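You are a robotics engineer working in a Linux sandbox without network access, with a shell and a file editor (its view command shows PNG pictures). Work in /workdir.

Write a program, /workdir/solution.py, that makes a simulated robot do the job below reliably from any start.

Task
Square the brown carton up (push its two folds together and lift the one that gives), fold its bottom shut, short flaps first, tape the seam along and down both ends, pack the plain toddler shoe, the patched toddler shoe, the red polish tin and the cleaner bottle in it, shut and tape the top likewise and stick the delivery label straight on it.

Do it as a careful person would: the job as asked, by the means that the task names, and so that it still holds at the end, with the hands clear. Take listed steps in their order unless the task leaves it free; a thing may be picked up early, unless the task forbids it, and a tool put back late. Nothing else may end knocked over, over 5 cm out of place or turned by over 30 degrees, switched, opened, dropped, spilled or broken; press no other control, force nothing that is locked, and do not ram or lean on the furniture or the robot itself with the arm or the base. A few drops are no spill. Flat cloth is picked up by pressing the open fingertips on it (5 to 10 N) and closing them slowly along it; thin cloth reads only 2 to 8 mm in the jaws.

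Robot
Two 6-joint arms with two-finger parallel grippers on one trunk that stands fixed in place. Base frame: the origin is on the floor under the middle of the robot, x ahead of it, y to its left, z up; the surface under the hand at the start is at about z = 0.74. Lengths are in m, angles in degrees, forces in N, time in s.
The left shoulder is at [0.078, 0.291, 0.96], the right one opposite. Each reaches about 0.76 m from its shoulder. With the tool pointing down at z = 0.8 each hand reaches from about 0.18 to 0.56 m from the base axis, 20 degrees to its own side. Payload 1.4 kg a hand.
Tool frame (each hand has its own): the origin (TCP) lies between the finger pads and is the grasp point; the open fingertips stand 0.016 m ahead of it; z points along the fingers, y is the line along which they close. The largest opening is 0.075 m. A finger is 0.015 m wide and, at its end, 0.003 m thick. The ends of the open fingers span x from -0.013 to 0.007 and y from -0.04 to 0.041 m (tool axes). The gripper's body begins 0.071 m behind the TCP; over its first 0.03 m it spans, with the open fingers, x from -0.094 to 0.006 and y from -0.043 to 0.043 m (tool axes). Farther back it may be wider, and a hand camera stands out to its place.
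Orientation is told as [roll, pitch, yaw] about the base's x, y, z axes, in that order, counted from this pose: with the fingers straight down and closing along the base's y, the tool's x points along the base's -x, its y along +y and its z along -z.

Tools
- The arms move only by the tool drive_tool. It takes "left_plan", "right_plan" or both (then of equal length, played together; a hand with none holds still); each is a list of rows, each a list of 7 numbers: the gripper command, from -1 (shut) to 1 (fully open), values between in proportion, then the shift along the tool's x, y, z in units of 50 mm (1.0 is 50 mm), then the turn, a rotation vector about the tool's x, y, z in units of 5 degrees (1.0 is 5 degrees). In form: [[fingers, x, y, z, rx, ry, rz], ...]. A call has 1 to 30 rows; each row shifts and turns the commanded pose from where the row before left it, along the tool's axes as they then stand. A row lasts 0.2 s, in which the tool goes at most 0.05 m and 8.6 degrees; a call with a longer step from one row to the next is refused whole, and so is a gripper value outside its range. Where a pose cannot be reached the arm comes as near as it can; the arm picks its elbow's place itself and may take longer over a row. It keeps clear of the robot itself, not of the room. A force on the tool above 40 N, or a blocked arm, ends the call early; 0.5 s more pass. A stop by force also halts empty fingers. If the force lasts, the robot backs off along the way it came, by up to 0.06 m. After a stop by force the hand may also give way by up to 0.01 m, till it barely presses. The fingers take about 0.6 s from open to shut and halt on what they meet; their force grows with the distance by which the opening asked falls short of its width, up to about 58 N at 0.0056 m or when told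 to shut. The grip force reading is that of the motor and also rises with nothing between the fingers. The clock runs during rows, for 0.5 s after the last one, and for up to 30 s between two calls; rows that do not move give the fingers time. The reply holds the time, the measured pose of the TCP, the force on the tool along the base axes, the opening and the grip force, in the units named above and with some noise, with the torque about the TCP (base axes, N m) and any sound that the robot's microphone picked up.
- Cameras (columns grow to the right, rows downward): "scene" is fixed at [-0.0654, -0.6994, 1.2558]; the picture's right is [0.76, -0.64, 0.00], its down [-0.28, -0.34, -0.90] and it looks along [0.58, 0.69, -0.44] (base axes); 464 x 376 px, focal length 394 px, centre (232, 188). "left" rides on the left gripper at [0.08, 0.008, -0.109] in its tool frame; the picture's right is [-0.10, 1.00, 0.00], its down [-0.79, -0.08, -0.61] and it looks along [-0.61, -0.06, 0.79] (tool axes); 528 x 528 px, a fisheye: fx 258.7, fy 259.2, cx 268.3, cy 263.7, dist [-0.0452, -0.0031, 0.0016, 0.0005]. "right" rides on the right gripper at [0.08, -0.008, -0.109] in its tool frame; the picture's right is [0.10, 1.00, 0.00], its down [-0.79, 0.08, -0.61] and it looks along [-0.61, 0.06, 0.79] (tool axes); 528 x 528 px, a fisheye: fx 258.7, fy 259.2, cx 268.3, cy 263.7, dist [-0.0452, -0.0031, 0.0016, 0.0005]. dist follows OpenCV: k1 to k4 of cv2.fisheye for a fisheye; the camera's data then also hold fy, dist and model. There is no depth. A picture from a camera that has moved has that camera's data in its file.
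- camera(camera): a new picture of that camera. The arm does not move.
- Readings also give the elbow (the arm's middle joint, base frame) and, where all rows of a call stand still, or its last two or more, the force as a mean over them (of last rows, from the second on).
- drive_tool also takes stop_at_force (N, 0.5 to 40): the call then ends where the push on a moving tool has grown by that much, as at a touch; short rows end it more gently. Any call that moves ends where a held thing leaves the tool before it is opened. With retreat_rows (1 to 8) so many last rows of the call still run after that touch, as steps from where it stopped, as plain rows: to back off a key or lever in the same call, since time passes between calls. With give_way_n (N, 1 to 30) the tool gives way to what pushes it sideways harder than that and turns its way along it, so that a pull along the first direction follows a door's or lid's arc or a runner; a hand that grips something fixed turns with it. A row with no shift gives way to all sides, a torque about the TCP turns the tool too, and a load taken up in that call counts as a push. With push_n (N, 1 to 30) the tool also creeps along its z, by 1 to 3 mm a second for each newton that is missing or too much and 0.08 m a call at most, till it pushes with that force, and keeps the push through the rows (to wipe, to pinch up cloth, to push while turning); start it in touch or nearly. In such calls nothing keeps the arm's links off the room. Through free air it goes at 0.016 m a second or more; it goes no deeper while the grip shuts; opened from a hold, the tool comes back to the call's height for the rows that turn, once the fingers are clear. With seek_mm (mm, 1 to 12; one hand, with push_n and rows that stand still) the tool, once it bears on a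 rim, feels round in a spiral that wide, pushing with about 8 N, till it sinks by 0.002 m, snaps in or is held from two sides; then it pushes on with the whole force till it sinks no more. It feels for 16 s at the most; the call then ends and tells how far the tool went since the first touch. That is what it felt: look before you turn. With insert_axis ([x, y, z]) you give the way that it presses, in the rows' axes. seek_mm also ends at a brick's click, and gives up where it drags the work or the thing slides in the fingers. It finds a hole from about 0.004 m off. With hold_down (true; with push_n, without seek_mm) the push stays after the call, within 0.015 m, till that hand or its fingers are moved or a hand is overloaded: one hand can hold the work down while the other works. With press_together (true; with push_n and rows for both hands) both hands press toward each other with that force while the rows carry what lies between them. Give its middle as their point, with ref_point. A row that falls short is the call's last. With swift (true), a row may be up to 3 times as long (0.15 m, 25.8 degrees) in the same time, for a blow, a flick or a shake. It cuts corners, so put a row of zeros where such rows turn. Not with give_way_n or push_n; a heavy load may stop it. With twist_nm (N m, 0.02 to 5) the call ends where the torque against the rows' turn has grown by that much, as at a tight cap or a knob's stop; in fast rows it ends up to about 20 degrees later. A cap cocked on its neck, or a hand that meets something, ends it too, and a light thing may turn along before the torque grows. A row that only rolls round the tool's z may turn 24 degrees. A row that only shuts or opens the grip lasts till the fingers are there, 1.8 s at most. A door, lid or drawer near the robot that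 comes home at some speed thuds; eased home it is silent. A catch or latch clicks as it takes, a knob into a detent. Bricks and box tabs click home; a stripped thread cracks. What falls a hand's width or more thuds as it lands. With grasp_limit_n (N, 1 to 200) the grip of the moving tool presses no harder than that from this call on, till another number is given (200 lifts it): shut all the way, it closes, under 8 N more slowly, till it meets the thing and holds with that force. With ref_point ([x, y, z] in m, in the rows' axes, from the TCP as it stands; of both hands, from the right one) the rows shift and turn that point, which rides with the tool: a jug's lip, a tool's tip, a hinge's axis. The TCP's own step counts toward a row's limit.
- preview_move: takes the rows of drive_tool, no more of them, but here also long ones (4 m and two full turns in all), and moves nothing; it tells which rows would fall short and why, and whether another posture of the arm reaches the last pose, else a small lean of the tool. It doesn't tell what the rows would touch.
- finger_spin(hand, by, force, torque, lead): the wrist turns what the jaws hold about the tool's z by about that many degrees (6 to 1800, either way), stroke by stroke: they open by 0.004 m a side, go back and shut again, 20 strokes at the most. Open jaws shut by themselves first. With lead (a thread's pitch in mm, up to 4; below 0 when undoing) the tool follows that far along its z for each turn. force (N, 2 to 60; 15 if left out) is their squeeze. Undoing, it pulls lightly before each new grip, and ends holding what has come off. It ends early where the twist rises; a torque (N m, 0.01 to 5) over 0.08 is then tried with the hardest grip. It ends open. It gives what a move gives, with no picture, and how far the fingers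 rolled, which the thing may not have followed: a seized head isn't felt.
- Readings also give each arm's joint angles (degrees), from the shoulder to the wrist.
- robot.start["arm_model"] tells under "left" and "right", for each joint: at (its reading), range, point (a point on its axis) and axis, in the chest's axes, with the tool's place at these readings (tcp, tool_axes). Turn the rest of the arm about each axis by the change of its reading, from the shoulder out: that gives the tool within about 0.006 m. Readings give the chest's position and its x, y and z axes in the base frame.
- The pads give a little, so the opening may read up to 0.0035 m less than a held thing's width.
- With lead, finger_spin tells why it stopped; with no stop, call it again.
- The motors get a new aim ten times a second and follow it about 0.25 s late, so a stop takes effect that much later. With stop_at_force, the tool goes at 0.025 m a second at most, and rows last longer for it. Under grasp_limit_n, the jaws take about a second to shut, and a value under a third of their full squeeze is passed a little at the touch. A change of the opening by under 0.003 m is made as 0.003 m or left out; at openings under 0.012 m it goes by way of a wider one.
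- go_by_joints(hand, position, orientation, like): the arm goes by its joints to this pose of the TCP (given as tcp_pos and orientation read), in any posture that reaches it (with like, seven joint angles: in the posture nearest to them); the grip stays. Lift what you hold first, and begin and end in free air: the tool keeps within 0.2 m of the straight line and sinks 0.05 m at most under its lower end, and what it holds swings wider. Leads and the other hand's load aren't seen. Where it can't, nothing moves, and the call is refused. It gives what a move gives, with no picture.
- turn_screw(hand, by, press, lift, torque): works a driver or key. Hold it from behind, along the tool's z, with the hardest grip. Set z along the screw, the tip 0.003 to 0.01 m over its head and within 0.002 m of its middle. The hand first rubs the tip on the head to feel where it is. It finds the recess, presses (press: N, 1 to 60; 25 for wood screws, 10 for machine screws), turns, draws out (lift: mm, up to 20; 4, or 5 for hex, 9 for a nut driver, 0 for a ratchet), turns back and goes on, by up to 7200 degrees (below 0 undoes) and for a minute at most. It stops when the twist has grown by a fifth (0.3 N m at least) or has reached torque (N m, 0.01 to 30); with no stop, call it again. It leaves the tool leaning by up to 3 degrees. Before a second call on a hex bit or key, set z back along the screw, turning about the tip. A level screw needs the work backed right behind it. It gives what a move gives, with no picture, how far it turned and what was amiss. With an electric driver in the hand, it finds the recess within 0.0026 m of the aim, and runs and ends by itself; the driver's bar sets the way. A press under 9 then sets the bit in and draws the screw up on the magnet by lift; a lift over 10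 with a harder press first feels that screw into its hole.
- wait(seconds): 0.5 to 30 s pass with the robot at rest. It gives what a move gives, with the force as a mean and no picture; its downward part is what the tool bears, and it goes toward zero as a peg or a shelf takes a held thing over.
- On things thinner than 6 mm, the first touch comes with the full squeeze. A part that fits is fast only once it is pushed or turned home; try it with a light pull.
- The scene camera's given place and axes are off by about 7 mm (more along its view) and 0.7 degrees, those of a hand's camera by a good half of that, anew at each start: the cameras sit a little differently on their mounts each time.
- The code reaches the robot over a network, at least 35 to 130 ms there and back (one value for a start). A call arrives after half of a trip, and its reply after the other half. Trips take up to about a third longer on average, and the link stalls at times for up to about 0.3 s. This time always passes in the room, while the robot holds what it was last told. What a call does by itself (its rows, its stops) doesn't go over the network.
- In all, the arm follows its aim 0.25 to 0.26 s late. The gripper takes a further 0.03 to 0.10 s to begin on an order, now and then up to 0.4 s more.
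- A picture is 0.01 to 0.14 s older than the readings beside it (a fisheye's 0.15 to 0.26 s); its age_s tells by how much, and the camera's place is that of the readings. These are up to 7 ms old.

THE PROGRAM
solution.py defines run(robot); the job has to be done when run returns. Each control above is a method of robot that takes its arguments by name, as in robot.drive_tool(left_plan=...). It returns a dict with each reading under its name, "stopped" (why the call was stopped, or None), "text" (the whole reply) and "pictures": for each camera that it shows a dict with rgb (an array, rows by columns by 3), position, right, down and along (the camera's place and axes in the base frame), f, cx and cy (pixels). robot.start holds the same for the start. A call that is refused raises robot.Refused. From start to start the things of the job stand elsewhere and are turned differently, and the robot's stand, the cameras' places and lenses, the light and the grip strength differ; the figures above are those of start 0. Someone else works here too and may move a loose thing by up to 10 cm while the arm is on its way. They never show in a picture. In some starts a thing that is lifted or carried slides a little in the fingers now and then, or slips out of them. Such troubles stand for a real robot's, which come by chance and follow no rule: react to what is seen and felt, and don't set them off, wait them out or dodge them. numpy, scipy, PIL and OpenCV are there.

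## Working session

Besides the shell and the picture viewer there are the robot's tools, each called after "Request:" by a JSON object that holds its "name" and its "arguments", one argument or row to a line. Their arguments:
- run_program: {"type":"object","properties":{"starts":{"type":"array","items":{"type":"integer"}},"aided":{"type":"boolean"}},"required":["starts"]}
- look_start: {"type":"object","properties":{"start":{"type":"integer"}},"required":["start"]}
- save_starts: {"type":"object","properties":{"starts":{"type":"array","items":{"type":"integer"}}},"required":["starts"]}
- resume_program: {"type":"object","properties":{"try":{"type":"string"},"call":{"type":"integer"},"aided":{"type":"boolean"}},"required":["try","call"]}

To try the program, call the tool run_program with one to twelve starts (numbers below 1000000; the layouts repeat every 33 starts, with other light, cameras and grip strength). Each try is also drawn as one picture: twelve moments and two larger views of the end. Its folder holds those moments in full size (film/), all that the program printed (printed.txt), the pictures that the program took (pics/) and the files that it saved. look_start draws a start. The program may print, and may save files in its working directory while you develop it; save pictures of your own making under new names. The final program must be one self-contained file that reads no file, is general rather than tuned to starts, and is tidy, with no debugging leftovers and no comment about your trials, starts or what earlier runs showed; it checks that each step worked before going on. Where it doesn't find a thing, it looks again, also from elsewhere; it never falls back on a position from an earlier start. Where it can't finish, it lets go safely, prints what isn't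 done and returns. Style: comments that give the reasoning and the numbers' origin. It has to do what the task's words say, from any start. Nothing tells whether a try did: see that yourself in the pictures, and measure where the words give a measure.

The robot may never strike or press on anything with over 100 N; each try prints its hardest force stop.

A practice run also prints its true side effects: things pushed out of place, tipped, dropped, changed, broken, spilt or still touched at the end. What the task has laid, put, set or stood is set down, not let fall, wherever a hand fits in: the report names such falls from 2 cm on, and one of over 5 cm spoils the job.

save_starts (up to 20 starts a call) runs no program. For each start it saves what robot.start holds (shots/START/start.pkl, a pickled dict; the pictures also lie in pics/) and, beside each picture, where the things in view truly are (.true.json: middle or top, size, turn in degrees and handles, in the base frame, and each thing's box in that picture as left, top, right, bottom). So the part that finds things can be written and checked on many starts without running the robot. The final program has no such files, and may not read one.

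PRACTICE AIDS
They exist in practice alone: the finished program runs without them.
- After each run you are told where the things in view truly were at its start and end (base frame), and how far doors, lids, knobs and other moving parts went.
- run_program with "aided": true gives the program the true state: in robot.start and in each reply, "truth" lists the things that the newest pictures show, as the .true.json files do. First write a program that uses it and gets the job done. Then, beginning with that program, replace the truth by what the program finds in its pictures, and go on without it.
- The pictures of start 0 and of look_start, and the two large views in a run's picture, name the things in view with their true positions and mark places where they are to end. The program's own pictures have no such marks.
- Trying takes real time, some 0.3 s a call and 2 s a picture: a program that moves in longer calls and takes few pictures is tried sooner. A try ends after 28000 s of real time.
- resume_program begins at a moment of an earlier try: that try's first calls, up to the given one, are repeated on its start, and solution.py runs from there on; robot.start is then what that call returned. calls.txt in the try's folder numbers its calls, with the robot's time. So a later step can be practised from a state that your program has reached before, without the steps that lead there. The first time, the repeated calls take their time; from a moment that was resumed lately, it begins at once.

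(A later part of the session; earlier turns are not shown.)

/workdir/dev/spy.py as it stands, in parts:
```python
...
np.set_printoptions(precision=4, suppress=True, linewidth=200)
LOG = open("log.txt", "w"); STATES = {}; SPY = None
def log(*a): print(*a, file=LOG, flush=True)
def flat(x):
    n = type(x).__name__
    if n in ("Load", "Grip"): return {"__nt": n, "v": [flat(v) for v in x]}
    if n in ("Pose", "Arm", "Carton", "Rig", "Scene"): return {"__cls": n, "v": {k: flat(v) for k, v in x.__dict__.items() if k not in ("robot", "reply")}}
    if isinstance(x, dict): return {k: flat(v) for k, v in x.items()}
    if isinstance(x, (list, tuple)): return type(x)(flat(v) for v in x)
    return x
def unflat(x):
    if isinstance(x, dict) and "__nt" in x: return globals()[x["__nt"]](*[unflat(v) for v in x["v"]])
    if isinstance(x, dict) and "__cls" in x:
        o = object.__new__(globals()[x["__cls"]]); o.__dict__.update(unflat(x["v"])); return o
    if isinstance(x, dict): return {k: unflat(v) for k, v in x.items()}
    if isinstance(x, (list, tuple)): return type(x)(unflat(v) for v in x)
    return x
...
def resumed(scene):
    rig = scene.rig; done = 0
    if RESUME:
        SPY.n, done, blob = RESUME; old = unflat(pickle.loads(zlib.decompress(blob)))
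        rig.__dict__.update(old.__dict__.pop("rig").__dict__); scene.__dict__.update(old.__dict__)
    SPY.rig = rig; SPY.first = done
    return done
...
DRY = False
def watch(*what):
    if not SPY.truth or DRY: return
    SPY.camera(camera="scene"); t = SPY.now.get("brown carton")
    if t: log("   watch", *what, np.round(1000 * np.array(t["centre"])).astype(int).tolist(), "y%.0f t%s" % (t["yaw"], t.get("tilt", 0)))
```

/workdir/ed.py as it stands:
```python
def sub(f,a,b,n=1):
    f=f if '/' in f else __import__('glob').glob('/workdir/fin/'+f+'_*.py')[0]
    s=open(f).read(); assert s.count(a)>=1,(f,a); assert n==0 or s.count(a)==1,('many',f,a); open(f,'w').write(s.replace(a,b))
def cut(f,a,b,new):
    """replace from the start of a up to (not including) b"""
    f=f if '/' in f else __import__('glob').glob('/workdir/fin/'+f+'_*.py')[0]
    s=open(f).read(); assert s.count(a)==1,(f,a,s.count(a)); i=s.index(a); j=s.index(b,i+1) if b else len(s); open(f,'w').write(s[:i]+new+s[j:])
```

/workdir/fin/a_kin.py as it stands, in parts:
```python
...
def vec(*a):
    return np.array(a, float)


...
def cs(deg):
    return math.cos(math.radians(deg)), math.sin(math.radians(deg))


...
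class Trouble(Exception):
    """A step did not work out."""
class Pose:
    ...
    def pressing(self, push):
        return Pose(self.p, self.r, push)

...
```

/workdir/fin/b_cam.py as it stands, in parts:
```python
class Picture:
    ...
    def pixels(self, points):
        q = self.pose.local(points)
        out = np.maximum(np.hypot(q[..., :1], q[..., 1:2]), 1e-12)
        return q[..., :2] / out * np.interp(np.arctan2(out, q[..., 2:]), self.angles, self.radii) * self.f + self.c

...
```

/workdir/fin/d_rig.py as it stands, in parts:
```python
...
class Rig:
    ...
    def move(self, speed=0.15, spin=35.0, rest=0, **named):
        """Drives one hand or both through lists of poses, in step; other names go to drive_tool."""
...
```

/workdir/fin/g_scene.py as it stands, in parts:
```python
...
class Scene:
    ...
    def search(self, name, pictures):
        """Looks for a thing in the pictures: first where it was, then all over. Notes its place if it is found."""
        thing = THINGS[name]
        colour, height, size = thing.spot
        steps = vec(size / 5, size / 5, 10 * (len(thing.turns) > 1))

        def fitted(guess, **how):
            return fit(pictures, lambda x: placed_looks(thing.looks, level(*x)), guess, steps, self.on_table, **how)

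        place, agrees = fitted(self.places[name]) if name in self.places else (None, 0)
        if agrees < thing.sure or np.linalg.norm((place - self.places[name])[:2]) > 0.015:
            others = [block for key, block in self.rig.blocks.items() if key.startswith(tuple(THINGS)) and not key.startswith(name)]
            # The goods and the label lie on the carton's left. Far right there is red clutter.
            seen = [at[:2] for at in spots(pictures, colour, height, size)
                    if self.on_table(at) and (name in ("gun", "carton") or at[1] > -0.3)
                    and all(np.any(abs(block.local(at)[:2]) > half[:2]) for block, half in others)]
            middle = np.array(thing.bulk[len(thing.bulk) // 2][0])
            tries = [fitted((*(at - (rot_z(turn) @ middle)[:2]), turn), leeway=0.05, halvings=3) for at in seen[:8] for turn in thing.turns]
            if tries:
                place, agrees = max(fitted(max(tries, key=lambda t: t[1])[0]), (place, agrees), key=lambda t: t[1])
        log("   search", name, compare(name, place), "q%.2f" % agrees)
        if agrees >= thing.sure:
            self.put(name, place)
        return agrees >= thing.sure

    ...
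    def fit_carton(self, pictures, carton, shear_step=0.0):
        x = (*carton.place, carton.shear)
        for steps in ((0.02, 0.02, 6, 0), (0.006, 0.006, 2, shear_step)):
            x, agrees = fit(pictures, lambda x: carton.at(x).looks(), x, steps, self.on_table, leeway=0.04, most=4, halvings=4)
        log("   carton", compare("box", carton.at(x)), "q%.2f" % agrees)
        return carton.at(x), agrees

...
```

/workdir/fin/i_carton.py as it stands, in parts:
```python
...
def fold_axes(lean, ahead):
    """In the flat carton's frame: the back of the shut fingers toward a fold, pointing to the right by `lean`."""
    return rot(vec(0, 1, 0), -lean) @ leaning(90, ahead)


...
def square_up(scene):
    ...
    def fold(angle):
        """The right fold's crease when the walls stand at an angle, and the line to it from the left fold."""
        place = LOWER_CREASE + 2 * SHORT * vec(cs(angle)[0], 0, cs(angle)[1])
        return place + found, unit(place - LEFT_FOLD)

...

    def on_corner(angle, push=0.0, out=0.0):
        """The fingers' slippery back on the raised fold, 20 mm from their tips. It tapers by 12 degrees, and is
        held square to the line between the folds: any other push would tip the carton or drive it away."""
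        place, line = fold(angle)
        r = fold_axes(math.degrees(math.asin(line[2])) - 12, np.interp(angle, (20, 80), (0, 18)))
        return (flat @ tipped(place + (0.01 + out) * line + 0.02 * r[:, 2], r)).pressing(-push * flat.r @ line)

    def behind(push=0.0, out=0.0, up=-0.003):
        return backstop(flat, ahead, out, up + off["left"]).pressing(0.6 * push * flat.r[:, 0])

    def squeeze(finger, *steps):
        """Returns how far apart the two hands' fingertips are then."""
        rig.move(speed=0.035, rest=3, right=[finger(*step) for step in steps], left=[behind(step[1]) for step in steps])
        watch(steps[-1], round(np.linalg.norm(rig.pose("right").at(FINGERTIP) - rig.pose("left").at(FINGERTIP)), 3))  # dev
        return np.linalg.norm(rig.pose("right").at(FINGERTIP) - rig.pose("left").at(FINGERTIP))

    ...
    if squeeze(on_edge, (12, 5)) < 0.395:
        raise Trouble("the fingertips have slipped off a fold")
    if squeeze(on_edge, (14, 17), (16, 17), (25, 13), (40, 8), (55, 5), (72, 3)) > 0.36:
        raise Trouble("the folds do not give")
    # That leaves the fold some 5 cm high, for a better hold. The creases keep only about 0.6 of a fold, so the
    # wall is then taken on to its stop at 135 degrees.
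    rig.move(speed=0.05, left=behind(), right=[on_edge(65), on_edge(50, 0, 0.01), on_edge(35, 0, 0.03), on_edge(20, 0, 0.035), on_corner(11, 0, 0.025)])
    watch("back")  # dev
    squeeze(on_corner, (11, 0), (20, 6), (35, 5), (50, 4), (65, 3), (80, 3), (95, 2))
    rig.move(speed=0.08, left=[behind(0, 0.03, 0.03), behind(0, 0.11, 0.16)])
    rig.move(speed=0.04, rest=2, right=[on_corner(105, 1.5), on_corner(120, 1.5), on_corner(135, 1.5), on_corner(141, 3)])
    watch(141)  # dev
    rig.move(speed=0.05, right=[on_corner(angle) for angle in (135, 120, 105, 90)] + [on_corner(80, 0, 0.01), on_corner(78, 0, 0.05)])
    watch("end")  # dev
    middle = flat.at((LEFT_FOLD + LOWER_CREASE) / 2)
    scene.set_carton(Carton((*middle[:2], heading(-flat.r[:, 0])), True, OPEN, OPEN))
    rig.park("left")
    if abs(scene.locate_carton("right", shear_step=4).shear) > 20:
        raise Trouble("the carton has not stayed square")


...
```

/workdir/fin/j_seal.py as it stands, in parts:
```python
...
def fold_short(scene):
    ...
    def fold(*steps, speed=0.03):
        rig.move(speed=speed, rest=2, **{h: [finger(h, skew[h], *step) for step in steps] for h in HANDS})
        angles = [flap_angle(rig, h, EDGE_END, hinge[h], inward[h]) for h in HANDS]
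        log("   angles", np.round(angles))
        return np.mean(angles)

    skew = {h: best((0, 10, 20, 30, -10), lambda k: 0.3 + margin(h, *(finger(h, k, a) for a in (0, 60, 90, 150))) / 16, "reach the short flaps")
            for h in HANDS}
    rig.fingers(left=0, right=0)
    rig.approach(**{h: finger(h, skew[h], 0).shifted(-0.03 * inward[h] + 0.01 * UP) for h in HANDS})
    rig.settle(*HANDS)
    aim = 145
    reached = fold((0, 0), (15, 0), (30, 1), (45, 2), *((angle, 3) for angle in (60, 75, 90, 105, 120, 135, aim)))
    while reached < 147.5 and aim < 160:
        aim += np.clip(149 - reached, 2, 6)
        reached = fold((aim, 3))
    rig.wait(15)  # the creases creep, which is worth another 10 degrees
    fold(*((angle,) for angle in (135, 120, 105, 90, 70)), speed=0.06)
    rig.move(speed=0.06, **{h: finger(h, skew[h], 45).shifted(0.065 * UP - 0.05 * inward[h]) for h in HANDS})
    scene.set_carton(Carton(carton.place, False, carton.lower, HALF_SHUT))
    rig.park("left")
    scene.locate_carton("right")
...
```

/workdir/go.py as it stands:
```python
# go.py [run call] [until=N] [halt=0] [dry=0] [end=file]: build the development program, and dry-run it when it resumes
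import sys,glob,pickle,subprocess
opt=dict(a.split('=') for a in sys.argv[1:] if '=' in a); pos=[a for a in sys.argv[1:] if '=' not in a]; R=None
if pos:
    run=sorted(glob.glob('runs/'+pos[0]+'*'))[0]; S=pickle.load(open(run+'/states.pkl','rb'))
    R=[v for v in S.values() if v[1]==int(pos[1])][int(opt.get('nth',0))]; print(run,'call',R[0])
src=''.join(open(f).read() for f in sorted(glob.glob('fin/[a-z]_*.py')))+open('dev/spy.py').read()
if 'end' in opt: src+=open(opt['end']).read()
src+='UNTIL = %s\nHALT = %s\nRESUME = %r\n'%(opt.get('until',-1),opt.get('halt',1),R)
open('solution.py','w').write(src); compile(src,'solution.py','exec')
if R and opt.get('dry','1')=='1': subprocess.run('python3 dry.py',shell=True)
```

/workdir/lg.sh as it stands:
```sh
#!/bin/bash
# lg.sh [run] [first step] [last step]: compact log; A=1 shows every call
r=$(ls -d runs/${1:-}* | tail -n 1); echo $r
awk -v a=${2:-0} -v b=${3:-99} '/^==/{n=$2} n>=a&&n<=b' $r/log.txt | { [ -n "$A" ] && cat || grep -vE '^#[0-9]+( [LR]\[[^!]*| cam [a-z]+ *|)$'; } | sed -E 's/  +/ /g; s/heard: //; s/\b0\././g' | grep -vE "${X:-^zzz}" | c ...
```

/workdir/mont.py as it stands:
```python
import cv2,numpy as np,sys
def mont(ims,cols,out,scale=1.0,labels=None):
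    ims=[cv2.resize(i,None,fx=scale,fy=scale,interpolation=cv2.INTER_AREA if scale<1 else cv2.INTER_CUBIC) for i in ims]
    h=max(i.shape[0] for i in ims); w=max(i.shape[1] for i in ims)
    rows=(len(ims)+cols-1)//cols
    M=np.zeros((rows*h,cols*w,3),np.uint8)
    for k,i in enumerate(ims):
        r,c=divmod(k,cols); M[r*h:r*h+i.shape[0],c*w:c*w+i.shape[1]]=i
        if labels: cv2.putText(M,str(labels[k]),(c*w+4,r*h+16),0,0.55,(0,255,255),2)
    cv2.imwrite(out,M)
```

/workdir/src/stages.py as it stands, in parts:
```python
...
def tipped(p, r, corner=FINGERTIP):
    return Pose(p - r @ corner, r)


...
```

```bash
cd /workdir && W=200 ./lg.sh
```

```text
runs/080_start7
== 4 square the carton up call 88 t145 cpu0
 best reach the left fold 0 1
 table left -.0016
 table right -.0024
 edge .1951 .0096
 watch (12, 5) .404 [432, -194, 751] y-91 t3
#105 cam scene lew=73
 watch (72, 3) .33 [432, -195, 743] y-91 t1
#107 cam scene lew=19
 watch back [432, -195, 742] y-91 t0
#110 cam scene lew=98
 watch (95, 2) .28 [431, -197, 750] y-92 t3
#113 cam scene lew=29
 watch 141 [433, -104, 742] y-91 t0
 watch end [433, -104, 742] y-91 t0
 carton .441 -.216 89 off 9 -38 0 q0.58
== 5 stand it bottom up call 122 t216 cpu1
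 best stand the carton up -16 1.35
TROUBLE the flap is not between the fingers | check_flap < stand_up
```

```bash
cd /workdir && python3 - <<'EOF'
from ed import *
cut('i','    def on_corner(','    def behind(','''    def on_corner(angle, push=0.0, out=0.0):
        """The fingers' slippery back on the raised fold, 20 mm from their tips; it tapers by 12 degrees. At first it
        pushes toward the left fold, later so steeply that the table's friction alone holds the carton."""
        place, line = fold(angle)
        slope = max(math.degrees(math.asin(line[2])), np.interp(angle, (60, 92, 115, 135), (0, 63, 63, 55)))
        r = fold_axes(slope - 12, np.interp(angle, (20, 80), (0, 18)))
        away = vec(cs(slope)[0], 0, cs(slope)[1])
        return (flat @ tipped(place + (0.011 + out) * away + 0.02 * r[:, 2], r)).pressing(-push * flat.r @ away)

''')
cut('i','    squeeze(on_corner, (11, 0)','    middle = flat.at','''    squeeze(on_corner, (11, 0), (20, 6), (35, 5), (50, 4), (60, 3), (76, 2), (84, 2), (92, 2), (95, 2))
    rig.move(speed=0.08, left=[behind(0, 0.03, 0.03), behind(0, 0.11, 0.16)])
    watch(95)  # dev
    rig.move(speed=0.04, rest=2, right=[on_corner(105, 1.5), on_corner(115, 1.5), on_corner(135, 1.5), on_corner(139, 3)])
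    watch(141)  # dev
    rig.move(speed=0.05, right=[on_corner(angle) for angle in (135, 115, 105, 92)] + [on_corner(88, 0, 0.015), on_corner(88, 0, 0.04)])
    watch("end")  # dev
''')
EOF
python3 go.py 071 4 until=7 | tail -5
```

```text
resume dry to step 4 0s over  near {} 4:TROUBLE the fingertips have slipped off a fold | square_up
runs/071_start7 call 88
```

Request:
{"name": "resume_program", "arguments": {
  "try": "071_start7",
  "call": 88,
  "aided": true
}}

```text
start 7: the program ran to its end; ended at 266 s after 62 calls; force stops 1, the hardest at 43 N; side effects: parcel left bottom is still touched; parcel front bottom is still touched; picture: runs/081_start7/film.png
truly, at the start (base frame, m): brown carton middle [0.341, -0.132, 0.742], turned -103.0 degrees; plain toddler shoe middle [0.297, 0.27, 0.761], turned -32.0 degrees; brown carton inside top [0.292, -0.122, 0.828], turned -103.0 degrees; patched toddler shoe middle [0.231, 0.091, 0.761], turned 64.0 degrees; red polish tin middle [0.563, 0.111, 0.752], turned 117.0 degrees; cleaner bottle middle [0.456, 0.102, 0.784], turned -172.0 degrees; delivery label middle [0.43, 0.252, 0.815], turned -107.0 degrees; brown carton left bottom flap middle [0.256, -0.077, 0.749], turned to 0.0 degrees (shut 90.0, open 0.0); brown carton front bottom flap middle [0.244, -0.111, 0.742], turned to 0.0 degrees (shut 90.0, open 0.0); brown carton left wall middle [0.348, -0.098, 0.749], turned to 2.0 degrees (shut 90.0, open 0.0); label feeder middle [0.455, 0.245, 0.777], turned -107.0 degrees; brown carton left top flap middle [0.441, -0.119, 0.749], turned to 0.0 degrees (shut 90.0, open 0.0); brown carton front top flap middle [0.437, -0.154, 0.742], turned to 0.0 degrees (shut 90.0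, open 0.0); brown carton back bottom flap middle [0.207, -0.276, 0.752], turned to 0.0 degrees (shut 90.0, open 0.0); brown carton back wall middle [0.304, -0.298, 0.752], turned to 178.0 degrees (shut 90.0, open 0.0); brown carton right bottom flap middle [0.203, -0.312, 0.745], turned to -0.0 degrees (shut 90.0, open 0.0)
truly, at the end (base frame, m): brown carton middle [0.399, -0.138, 0.877], turned -53.0 degrees; plain toddler shoe middle [0.297, 0.27, 0.761], turned -32.0 degrees; brown carton inside top [0.467, -0.087, 0.931], turned -53.0 degrees; patched toddler shoe middle [0.231, 0.091, 0.761], turned 64.0 degrees; red polish tin middle [0.563, 0.111, 0.752], turned 117.0 degrees; brown carton left bottom flap middle [0.398, -0.094, 0.964], turned to 37.8 degrees (shut 90.0, open 0.0); brown carton left wall middle [0.41, -0.067, 0.88], turned to 33.9 degrees (shut 90.0, open 0.0); brown carton right bottom flap middle [0.55, -0.262, 0.974], turned to 5.1 degrees (shut 90.0, open 0.0); brown carton right wall middle [0.552, -0.263, 0.879], turned to 33.9 degrees (shut 90.0, open 0.0); brown carton front bottom flap middle [0.371, -0.159, 0.962], turned to -46.0 degrees (shut 90.0, open 0.0); brown carton back bottom flap middle [0.561, -0.193, 0.98], turned to -2.9 degrees (shut 90.0, open 0.0); brown carton back wall middle [0.562, -0.192, 0.881], turned to 146.0 degrees (shut 90.0, open 0.0); brown carton left top flap middle [0.413, -0.064, 0.785], turned to 0.0 degrees (shut 90.0, open 0.0); brown carton right top flap middle [0.554, -0.262, 0.784], turned to -1.6 degrees (shut 90.0, open 0.0); brown carton front top flap middle [0.39, -0.145, 0.781], turned to -21.0 degrees (shut 90.0, open 0.0); brown carton back top flap middle [0.564, -0.191, 0.783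], turned to 2.1 degrees (shut 90.0, open 0.0)
truly, parts that move: brown carton left bottom flap turns from 90 (shut) to 0 (open) degrees: 0 at the start, -0.6 to 37.8 on the way, 37.8 at the end; brown carton front bottom flap turns from 90 (shut) to 0 (open) degrees: 0 at the start, -46 to 0.3 on the way, -46 at the end; brown carton left wall turns from 90 (shut) to 0 (open) degrees: 2 at the start, 2 to 135 on the way, 33.9 at the end; brown carton left top flap turns from 90 (shut) to 0 (open) degrees: 0 at the start, 0 to 0 on the way, 0 at the end; brown carton front top flap turns from 90 (shut) to 0 (open) degrees: 0 at the start, -21 to 1.2 on the way, -21 at the end; brown carton back bottom flap turns from 90 (shut) to 0 (open) degrees: 0 at the start, -10.9 to 1.7 on the way, -2.9 at the end; brown carton back wall turns from 90 (shut) to 0 (open) degrees: 178 at the start, 45 to 178 on the way, 146 at the end; brown carton right bottom flap turns from 90 (shut) to 0 (open) degrees: -0 at the start, -0 to 5.3 on the way, 5.1 at the end
Trying to fold the short bottom flaps: a move was stopped: stopped in row 3 (right hand): the force on the tool passed its limit at 43 N (the readings are from after the stop); the commanded pose is now the measured one
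```

```bash
cd /workdir && W=200 ./lg.sh
```

```text
runs/081_start7
== 4 square the carton up call 88 t145 cpu0
 best reach the left fold 0 1
 table left -.0014
 table right -.0028
 edge .1968 .0077
 edge .1965 .0104
 watch (12, 5) .405 [433, -196, 750] y-91 t3
#107 cam scene lew=72
 watch (72, 3) .332 [432, -197, 743] y-91 t0
#109 cam scene lew=18
 watch back [432, -197, 742] y-91 t0
#112 cam scene lew=98
 watch (95, 2) .287 [433, -198, 743] y-91 t0
#114 cam scene lew=97
 watch 95 [433, -198, 742] y-91 t0
#116 cam scene lew=135
 watch 141 [434, -187, 742] y-90 t0
#118 cam scene lew=77
 watch end [434, -187, 742] y-90 t0
 carton .438 -.200 90 off 4 6 0 q0.77
== 5 stand it bottom up call 125 t218 cpu1
 best stand the carton up -16 1.46
#138 cam right lew=74
 carton .426 -.166 105 off 8 5 -1 q0.66
== 6 fold the short bottom flaps call 141 t250 cpu2
 best reach the short flaps 0 1.7
 best reach the short flaps 0 1.02
#147 L[438,-78,954] F[0,4,13] o0 e[33,-5,50] R[469,-256,936] F[-6,-3,14] o0 e[22,4,35] !stops so far: 1, the hardest at 43 N !stopped in row 3 (right hand): the force on the tool passed its limit at 4
TROUBLE a move was stopped: stopped in row 3 (right hand): the force on the tool passed its limit at 43 N (the readings are from after the stop); the commanded pose is now the measured one | _play < m
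#148 cam scene frbf=-46 lebf=38 lew=34 ribf=5
#149 cam left frbf=-46 frtf=-21 lebf=38 lew=34 ribf=5
```

```bash
cd /workdir
A=1 W=170 ./lg.sh 081 6 6; python3 - <<'EOF'
import cv2
a=cv2.imread('/workdir/runs/081_start7/film.png'); cv2.imwrite('/workdir/v/m1.png',a[200:600])
EOF
```

```text
runs/081_start7
== 6 fold the short bottom flaps call 141 t250 cpu2
 best reach the short flaps 0 1.7
 best reach the short flaps 0 1.02
#142 L[368,353,1176] F[1,0,0] o0 e[1,-1,-2] R[229,-318,958] F[0,0,-1] o0 e[-1,0,0]
#143 R[465,-339,1016] F[0,-1,2] o0 e[-1,0,1]
#144 L[377,1,1022] F[0,1,1] o0 e[-4,1,-1]
#145 L[379,1,1021] F[-2,4,-2] o0 e[-5,1,-2] R[465,-338,1014] F[3,0,0] o0 e[0,-1,-1]
#146 L[429,-83,944] F[-5,12,24] o0 e[23,-2,32] R[461,-252,929] F[-5,-10,28] o0 e[17,0,20]
#147 L[438,-78,954] F[0,4,13] o0 e[33,-5,50] R[469,-256,936] F[-6,-3,14] o0 e[22,4,35] !stops so far: 1, the hardest at 43 N !stopped in row 3 (right hand): the force on 
TROUBLE a move was stopped: stopped in row 3 (right hand): the force on the tool passed its limit at 43 N (the readings are from after the stop); the commanded pose is no
#148 cam scene frbf=-46 lebf=38 lew=34 ribf=5
#149 cam left frbf=-46 frtf=-21 lebf=38 lew=34 ribf=5
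#150 cam right 
```

View /workdir/v/m1.png

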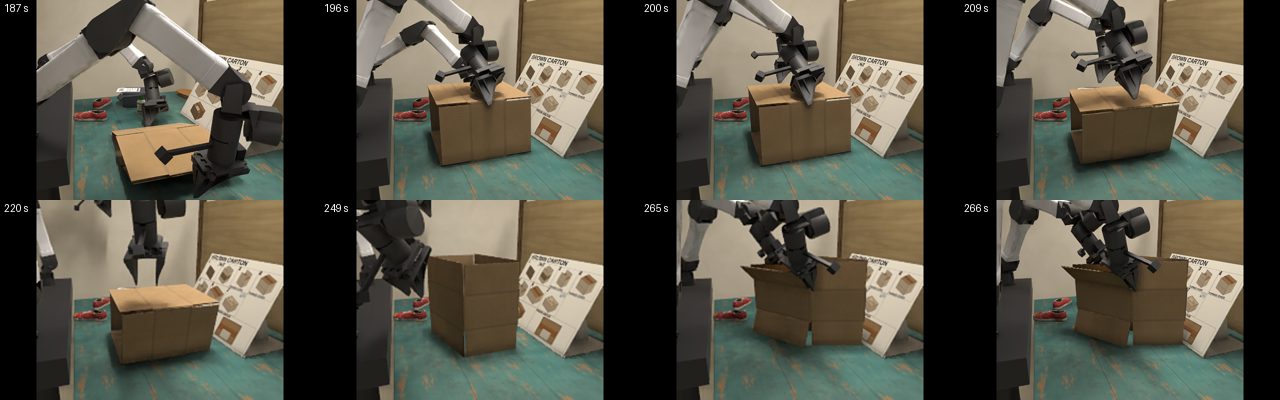

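```bash
cd /workdir && python3 - <<'EOF'
from ed import *
sub('i','''    watch(141)  # dev
''','''    watch(141)  # dev
    for wait in (10, 20, 30):  # dev
        rig.wait(wait)  # dev
        rig.move(speed=0.05, right=[on_corner(angle) for angle in (135, 115, 105, 92)] + [on_corner(88, 0, 0.015)])  # dev
        watch("after", wait)  # dev
        rig.move(speed=0.04, rest=2, right=[on_corner(92), on_corner(105, 1.5), on_corner(115, 1.5), on_corner(135, 1.5), on_corner(139, 3)])  # dev
        watch(141)  # dev
''')
EOF
python3 go.py 071 4 until=6 dry=0 | tail -5
```

```text
runs/071_start7 call 88
```

Request:
{"name": "resume_program", "arguments": {
  "try": "071_start7",
  "call": 88,
  "aided": true
}}

```text
start 7: the program ran to its end; ended at 338 s after 66 calls; force stops 0; side effects: none; picture: runs/082_start7/film.png
truly, at the start (base frame, m): brown carton middle [0.341, -0.132, 0.742], turned -103.0 degrees; plain toddler shoe middle [0.297, 0.27, 0.761], turned -32.0 degrees; brown carton inside top [0.292, -0.122, 0.828], turned -103.0 degrees; patched toddler shoe middle [0.231, 0.091, 0.761], turned 64.0 degrees; red polish tin middle [0.563, 0.111, 0.752], turned 117.0 degrees; cleaner bottle middle [0.456, 0.102, 0.784], turned -172.0 degrees; delivery label middle [0.43, 0.252, 0.815], turned -107.0 degrees; brown carton left bottom flap middle [0.256, -0.077, 0.749], turned to 0.0 degrees (shut 90.0, open 0.0); brown carton front bottom flap middle [0.244, -0.111, 0.742], turned to 0.0 degrees (shut 90.0, open 0.0); brown carton left wall middle [0.348, -0.098, 0.749], turned to 2.0 degrees (shut 90.0, open 0.0); label feeder middle [0.455, 0.245, 0.777], turned -107.0 degrees; brown carton left top flap middle [0.441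, -0.119, 0.749], turned to 0.0 degrees (shut 90.0, open 0.0); brown carton front top flap middle [0.437, -0.154, 0.742], turned to 0.0 degrees (shut 90.0, open 0.0); brown carton back bottom flap middle [0.207, -0.276, 0.752], turned to 0.0 degrees (shut 90.0, open 0.0); brown carton back wall middle [0.304, -0.298, 0.752], turned to 178.0 degrees (shut 90.0, open 0.0); brown carton right bottom flap middle [0.203, -0.312, 0.745], turned to -0.0 degrees (shut 90.0, open 0.0)
truly, at the end (base frame, m): brown carton middle [0.3, -0.197, 0.881], turned -72.0 degrees; plain toddler shoe middle [0.297, 0.27, 0.761], turned -32.0 degrees; patched toddler shoe middle [0.231, 0.091, 0.761], turned 64.0 degrees; red polish tin middle [0.563, 0.111, 0.752], turned 117.0 degrees; cleaner bottle middle [0.456, 0.102, 0.784], turned -172.0 degrees; delivery label middle [0.43, 0.252, 0.815], turned -107.0 degrees; brown carton front bottom flap middle [0.3, -0.197, 0.98], turned to 0.1 degrees (shut 90.0, open 0.0); brown carton right bottom flap middle [0.421, -0.292, 0.976], turned to -0.0 degrees (shut 90.0, open 0.0); brown carton right wall middle [0.422, -0.292, 0.881], turned to 86.1 degrees (shut 90.0, open 0.0); brown carton front top flap middle [0.301, -0.197, 0.783], turned to 1.8 degrees (shut 90.0, open 0.0); brown carton right top flap middle [0.421, -0.292, 0.787], turned to -0.0 degrees (shut 90.0, open 0.0); brown carton left bottom flap middle [0.347, -0.06, 0.976], turned to -0.0 degrees (shut 90.0, open 0.0); brown carton back bottom flap middle [0.467, -0.155, 0.98], turned to 1.4 degrees (shut 90.0, open 0.0); brown carton left wall middle [0.347, -0.06, 0.881], turned to 86.1 degrees (shut 90.0, open 0.0); brown carton back wall middle [0.468, -0.155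, 0.881], turned to 93.9 degrees (shut 90.0, open 0.0); brown carton left top flap middle [0.347, -0.06, 0.787], turned to 0.0 degrees (shut 90.0, open 0.0)
truly, parts that move: brown carton left bottom flap turns from 90 (shut) to 0 (open) degrees: 0 at the start, 0 to 0 on the way, -0 at the end; brown carton front bottom flap turns from 90 (shut) to 0 (open) degrees: 0 at the start, 0 to 0.1 on the way, 0.1 at the end; brown carton left wall turns from 90 (shut) to 0 (open) degrees: 2 at the start, 2 to 135 on the way, 86.1 at the end; brown carton left top flap turns from 90 (shut) to 0 (open) degrees: 0 at the start, 0 to 0 on the way, 0 at the end; brown carton front top flap turns from 90 (shut) to 0 (open) degrees: 0 at the start, 0 to 1.8 on the way, 1.8 at the end; brown carton back bottom flap turns from 90 (shut) to 0 (open) degrees: 0 at the start, -9.9 to 1.8 on the way, 1.4 at the end; brown carton back wall turns from 90 (shut) to 0 (open) degrees: 178 at the start, 45 to 178 on the way, 93.9 at the end; brown carton right bottom flap turns from 90 (shut) to 0 (open) degrees: -0 at the start, -0 to -0 on the way, -0 at the end
```

```bash
cd /workdir && W=200 ./lg.sh | tail -n +12
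```

```text
#110 cam scene lew=98
 watch (95, 2) .286 [433, -198, 744] y-91 t0
#112 cam scene lew=97
 watch 95 [433, -197, 742] y-91 t0
#114 cam scene lew=135
 watch 141 [434, -186, 742] y-91 t0
#117 cam scene lew=93
 watch after 10 [434, -186, 742] y-91 t0
#119 cam scene lew=135
 watch 141 [435, -184, 742] y-91 t0
#122 cam scene lew=94
 watch after 20 [435, -184, 742] y-91 t0
#124 cam scene lew=135
 watch 141 [435, -182, 742] y-91 t0
#127 cam scene lew=94
 watch after 30 [435, -182, 742] y-91 t0
#129 cam scene lew=135
 watch 141 [435, -180, 742] y-91 t0
#131 cam scene lew=94
 watch end [435, -180, 742] y-91 t0
 carton .439 -.169 90 off 4 6 1 q0.86
== 5 stand it bottom up call 138 t305 cpu1
 best stand the carton up -8 1.49
#151 cam right lew=86
 carton .392 -.168 106 off 8 8 -2 q0.67
== 6 fold the short bottom flaps call 154 t338 cpu3
```

```bash
cd /workdir && python3 - <<'EOF'
from ed import *
cut('i','    for wait in (10, 20, 30)','    rig.move(speed=0.05, right=[on_corner(angle) for angle in (135, 115, 105, 92)] + [on_corner(88, 0, 0.015), ','''    rig.wait(12)  # the creases creep, which is worth 15 degrees
''')
sub('g','''        log("   carton", compare''','''        keep("carton", pictures, carton, x)  # dev
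        log("   carton", compare''')
sub('g','''        log("   search", name''','''        if len(pictures) < 6: keep(name, pictures, self.places.get(name), place)  # dev
        log("   search", name''')
EOF
cat >> dev/spy.py <<'EOF'
def keep(name, pictures, guess, x):
    if DRY or not KEEP: return
    pics = [dict(rgb=cv2.imencode(".png", p.rgb)[1], pose=flat(p.pose), f=p.f, c=p.c, angles=p.angles, radii=p.radii, colours={k: np.packbits(v) for k, v in p.colours.items()}) for p in pictures]
    pickle.dump(dict(name=name, pics=pics, guess=flat(guess), x=x, truth=SPY.now, free=SPY.scene.free), open("fit_%03d_%s.pkl" % (SPY.n, name.replace(" ", "_")), "wb"))
KEEP = True
EOF
python3 - <<'EOF'
from ed import *
sub('dev/spy.py','SPY.rig = rig;','SPY.rig = rig; SPY.scene = scene;')
EOF
cat > kept.py <<'EOF'
# kept.py: load fits saved by keep(); draw overlays
import glob,pickle,sys,os
from mont import mont
src=''.join(open(f).read() for f in sorted(glob.glob('/workdir/fin/[a-z]_*.py')))
spy=open('/workdir/dev/spy.py').read().replace('open("log.txt", "w")','open("/dev/null","w")')
exec(src+spy); DRY=True
def load(f):
    d=pickle.load(open(f,'rb')); P=[]
    for q in d['pics']:
        p=object.__new__(Picture); p.__dict__.update(q); p.rgb=cv2.imdecode(q['rgb'],1); p.pose=unflat(q['pose'])
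        p.colours={k:np.unpackbits(v)[:528*528].reshape(528,528).astype(bool) for k,v in q['colours'].items()}; P.append(p)
    d['pics']=P; d['guess']=unflat(d['guess']); sc=object.__new__(Scene); sc.free=d['free']; d['scene']=sc; return d
def true_carton(d):
    T=d['truth']; g=d['guess']
    if 'brown carton' not in T: return None
    th=next((T[n]['now'] for n in('left wall','right wall') if n in T),None)
    if th is None and 'back wall' in T: th=180-T['back wall']['now']
    f=T['brown carton']; c=np.array(f['centre'][:2])
    if 'back wall' in T: mid=(c+T['back wall']['centre'][:2])/2
    else: return None
    return vec(*mid, f['yaw']+180*round((g.place[2]-f['yaw'])/180), 90-th)
def draw(p,parts,col,img=None):
    img=p.rgb[...,::-1].copy() if img is None else img
    for solids,_ in parts:
        for s in solids:
            try: h=spatial.ConvexHull(s,qhull_options='QJ')
            except Exception: continue
            E={tuple(sorted(e)) for t in h.simplices for e in itertools.combinations(t,2)} if len(s)>8 else [(i,j) for i in range(len(s)) for j in range(i) if bin(i^j).count('1')==1]
            for i,j in E: cv2.polylines(img,[np.round(16*p.pixels(np.linspace(s[i],s[j],8))).astype(np.int32)],False,col,1,cv2.LINE_AA,4)
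    return img
def classes(p):
    img=np.zeros((528,528,3),np.uint8)
    for k,c in dict(teal=(120,120,0),brown=(40,110,190),red=(0,0,255),green=(0,255,0),white=(255,255,255)).items(): img[p.colours[k]]=c
    img[~p.colours['shown']]=60
    return img
EOF
python3 go.py 082 5 until=6 dry=0
```

```text
runs/082_start7 call 138
```

```bash
cd /workdir && python3 - <<'EOF'
from ed import *
sub('j','''    aim = 145
    reached = fold((0, 0), (15, 0), (30, 1), (45, 2), *((angle, 3) for angle in (60, 75, 90, 105, 120, 135, aim)))
''','''    for steps in (((0, 0), (15, 0), (30, 1)), ((45, 2),), ((60, 3),), ((75, 3), (90, 3)), ((105, 3), (120, 3)), ((135, 3), (145, 3))):
        aim, reached = steps[-1][0], fold(*steps)
        if reached < aim - 20:
            raise Trouble("the short flaps jam")
''')
sub('j','''        log("   angles", np.round(angles))
        return np.mean(angles)''','''        watch(np.round(angles))  # dev
        return np.mean(angles)''')
EOF
python3 go.py 071 4 until=9 dry=0
```

```text
runs/071_start7 call 88
```

Request:
{"name": "resume_program", "arguments": {
  "try": "071_start7",
  "call": 88,
  "aided": true
}}

```text
start 7: the program ran to its end; ended at 340 s after 100 calls; force stops 0; side effects: none; picture: runs/083_start7/film.png
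truly, at the start (base frame, m): brown carton middle [0.341, -0.132, 0.742], turned -103.0 degrees; plain toddler shoe middle [0.297, 0.27, 0.761], turned -32.0 degrees; brown carton inside top [0.292, -0.122, 0.828], turned -103.0 degrees; patched toddler shoe middle [0.231, 0.091, 0.761], turned 64.0 degrees; red polish tin middle [0.563, 0.111, 0.752], turned 117.0 degrees; cleaner bottle middle [0.456, 0.102, 0.784], turned -172.0 degrees; delivery label middle [0.43, 0.252, 0.815], turned -107.0 degrees; brown carton left bottom flap middle [0.256, -0.077, 0.749], turned to 0.0 degrees (shut 90.0, open 0.0); brown carton front bottom flap middle [0.244, -0.111, 0.742], turned to 0.0 degrees (shut 90.0, open 0.0); brown carton left wall middle [0.348, -0.098, 0.749], turned to 2.0 degrees (shut 90.0, open 0.0); label feeder middle [0.455, 0.245, 0.777], turned -107.0 degrees; brown carton left top flap middle [0.441, -0.119, 0.749], turned to 0.0 degrees (shut 90.0, open 0.0); brown carton front top flap middle [0.437, -0.154, 0.742], turned to 0.0 degrees (shut 90.0, open 0.0); brown carton back bottom flap middle [0.207, -0.276, 0.752], turned to 0.0 degrees (shut 90.0, open 0.0); brown carton back wall middle [0.304, -0.298, 0.752], turned to 178.0 degrees (shut 90.0, open 0.0); brown carton right bottom flap middle [0.203, -0.312, 0.745], turned to -0.0 degrees (shut 90.0, open 0.0)
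truly, at the end (base frame, m): brown carton middle [0.336, -0.227, 0.881], turned -58.0 degrees; plain toddler shoe middle [0.297, 0.27, 0.761], turned -32.0 degrees; patched toddler shoe middle [0.231, 0.091, 0.761], turned 64.0 degrees; red polish tin middle [0.563, 0.111, 0.752], turned 117.0 degrees; cleaner bottle middle [0.456, 0.102, 0.784], turned -172.0 degrees; delivery label middle [0.43, 0.252, 0.815], turned -107.0 degrees; brown carton front bottom flap middle [0.336, -0.227, 0.98], turned to -0.5 degrees (shut 90.0, open 0.0); brown carton left wall middle [0.348, -0.081, 0.881], turned to 87.7 degrees (shut 90.0, open 0.0); brown carton front top flap middle [0.336, -0.227, 0.783], turned to 0.5 degrees (shut 90.0, open 0.0); brown carton right bottom flap middle [0.454, -0.251, 0.934], turned to 88.7 degrees (shut 90.0, open 0.0); brown carton right wall middle [0.476, -0.288, 0.881], turned to 87.7 degrees (shut 90.0, open 0.0); brown carton back bottom flap middle [0.488, -0.141, 0.98], turned to -1.3 degrees (shut 90.0, open 0.0); brown carton left top flap middle [0.348, -0.081, 0.787], turned to 0.0 degrees (shut 90.0, open 0.0); brown carton back wall middle [0.487, -0.142, 0.881], turned to 92.3 degrees (shut 90.0, open 0.0); brown carton right top flap middle [0.475, -0.288, 0.787], turned to -0.0 degrees (shut 90.0, open 0.0); brown carton back top flap middle [0.487, -0.142, 0.783], turned to 1.1 degrees (shut 90.0, open 0.0)
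truly, parts that move: brown carton left bottom flap turns from 90 (shut) to 0 (open) degrees: 0 at the start, 0 to 154.3 on the way, 94 at the end; brown carton front bottom flap turns from 90 (shut) to 0 (open) degrees: 0 at the start, -2.5 to 0.2 on the way, -0.5 at the end; brown carton left wall turns from 90 (shut) to 0 (open) degrees: 2 at the start, 2 to 135 on the way, 87.7 at the end; brown carton left top flap turns from 90 (shut) to 0 (open) degrees: 0 at the start, 0 to 0 on the way, 0 at the end; brown carton front top flap turns from 90 (shut) to 0 (open) degrees: 0 at the start, 0 to 1.3 on the way, 0.5 at the end; brown carton back bottom flap turns from 90 (shut) to 0 (open) degrees: 0 at the start, -10.6 to 1.5 on the way, -1.3 at the end; brown carton back wall turns from 90 (shut) to 0 (open) degrees: 178 at the start, 45 to 178 on the way, 92.3 at the end; brown carton right bottom flap turns from 90 (shut) to 0 (open) degrees: -0 at the start, -0 to 145.6 on the way, 88.7 at the end
Trying to bring it between the hands: a move was stopped: a row fell short
```

```bash
cd /workdir && W=200 ./lg.sh | tail -n +18; ls runs/083*/
```

```text
 watch 141 [434, -186, 742] y-90 t0
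#119 cam scene lew=93
 watch end [434, -185, 742] y-90 t0
 carton .438 -.174 90 off 4 6 0 q0.85
== 5 stand it bottom up call 126 t231 cpu1
 best stand the carton up -8 1.36
#139 cam right lew=88
 carton .404 -.169 107 off 8 9 -1 q0.65
== 6 fold the short bottom flaps call 142 t263 cpu3
 best reach the short flaps 0 1.81
 best reach the short flaps 10 1.43
#148 cam scene lebf=21 lew=87 ribf=23
 watch [14. 14.] [315, -197, 881] y-72 t90
#150 cam scene lebf=30 lew=87 ribf=33
 watch [31. 28.] [315, -197, 881] y-72 t90
#152 cam scene lebf=47 lew=87 ribf=51
 watch [49. 50.] [315, -197, 881] y-72 t90
#154 cam scene lebf=87 lew=88 ribf=87
 watch [88. 89.] [317, -199, 881] y-72 t90
#156 cam scene lebf=119 lew=88 ribf=115
 watch [116. 117.] [317, -199, 881] y-72 t90
#158 cam scene lebf=146 lew=88 ribf=138
 watch [141. 142.] [316, -199, 881] y-72 t90
#160 cam scene lebf=152 lew=88 ribf=145
 watch [147. 149.] [316, -199, 881] y-72 t90
#163 cam scene lebf=94 lew=88 ribf=93
 watch [68. 70.] [316, -199, 881] y-72 t90
 carton .405 -.169 107 off 6 7 -1 q0.63
== 7 bring it between the hands call 171 t318 cpu4
 best reach the near flap 0 1.25
#184 cam right lebf=94 lew=88 ribf=89
#185 R[232,-249,983] F[-1,-1,-3] o40 e[10,-10,23] !right hand out of reach, approached as far as the arm can: row 4 (row 4: the arm would meet the robot's body; short by .006 m and 2.0 degrees)
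TROUBLE a move was stopped: a row fell short | _play < move < travel < views < carton_pictures < locate_carton < shift
#186 cam scene lew=88 ribf=89
calls.txt
film
film.png
fit_126_carton.pkl
fit_142_carton.pkl
fit_171_carton.pkl
log.txt
pics
printed.txt
solution.py
states.pkl
```

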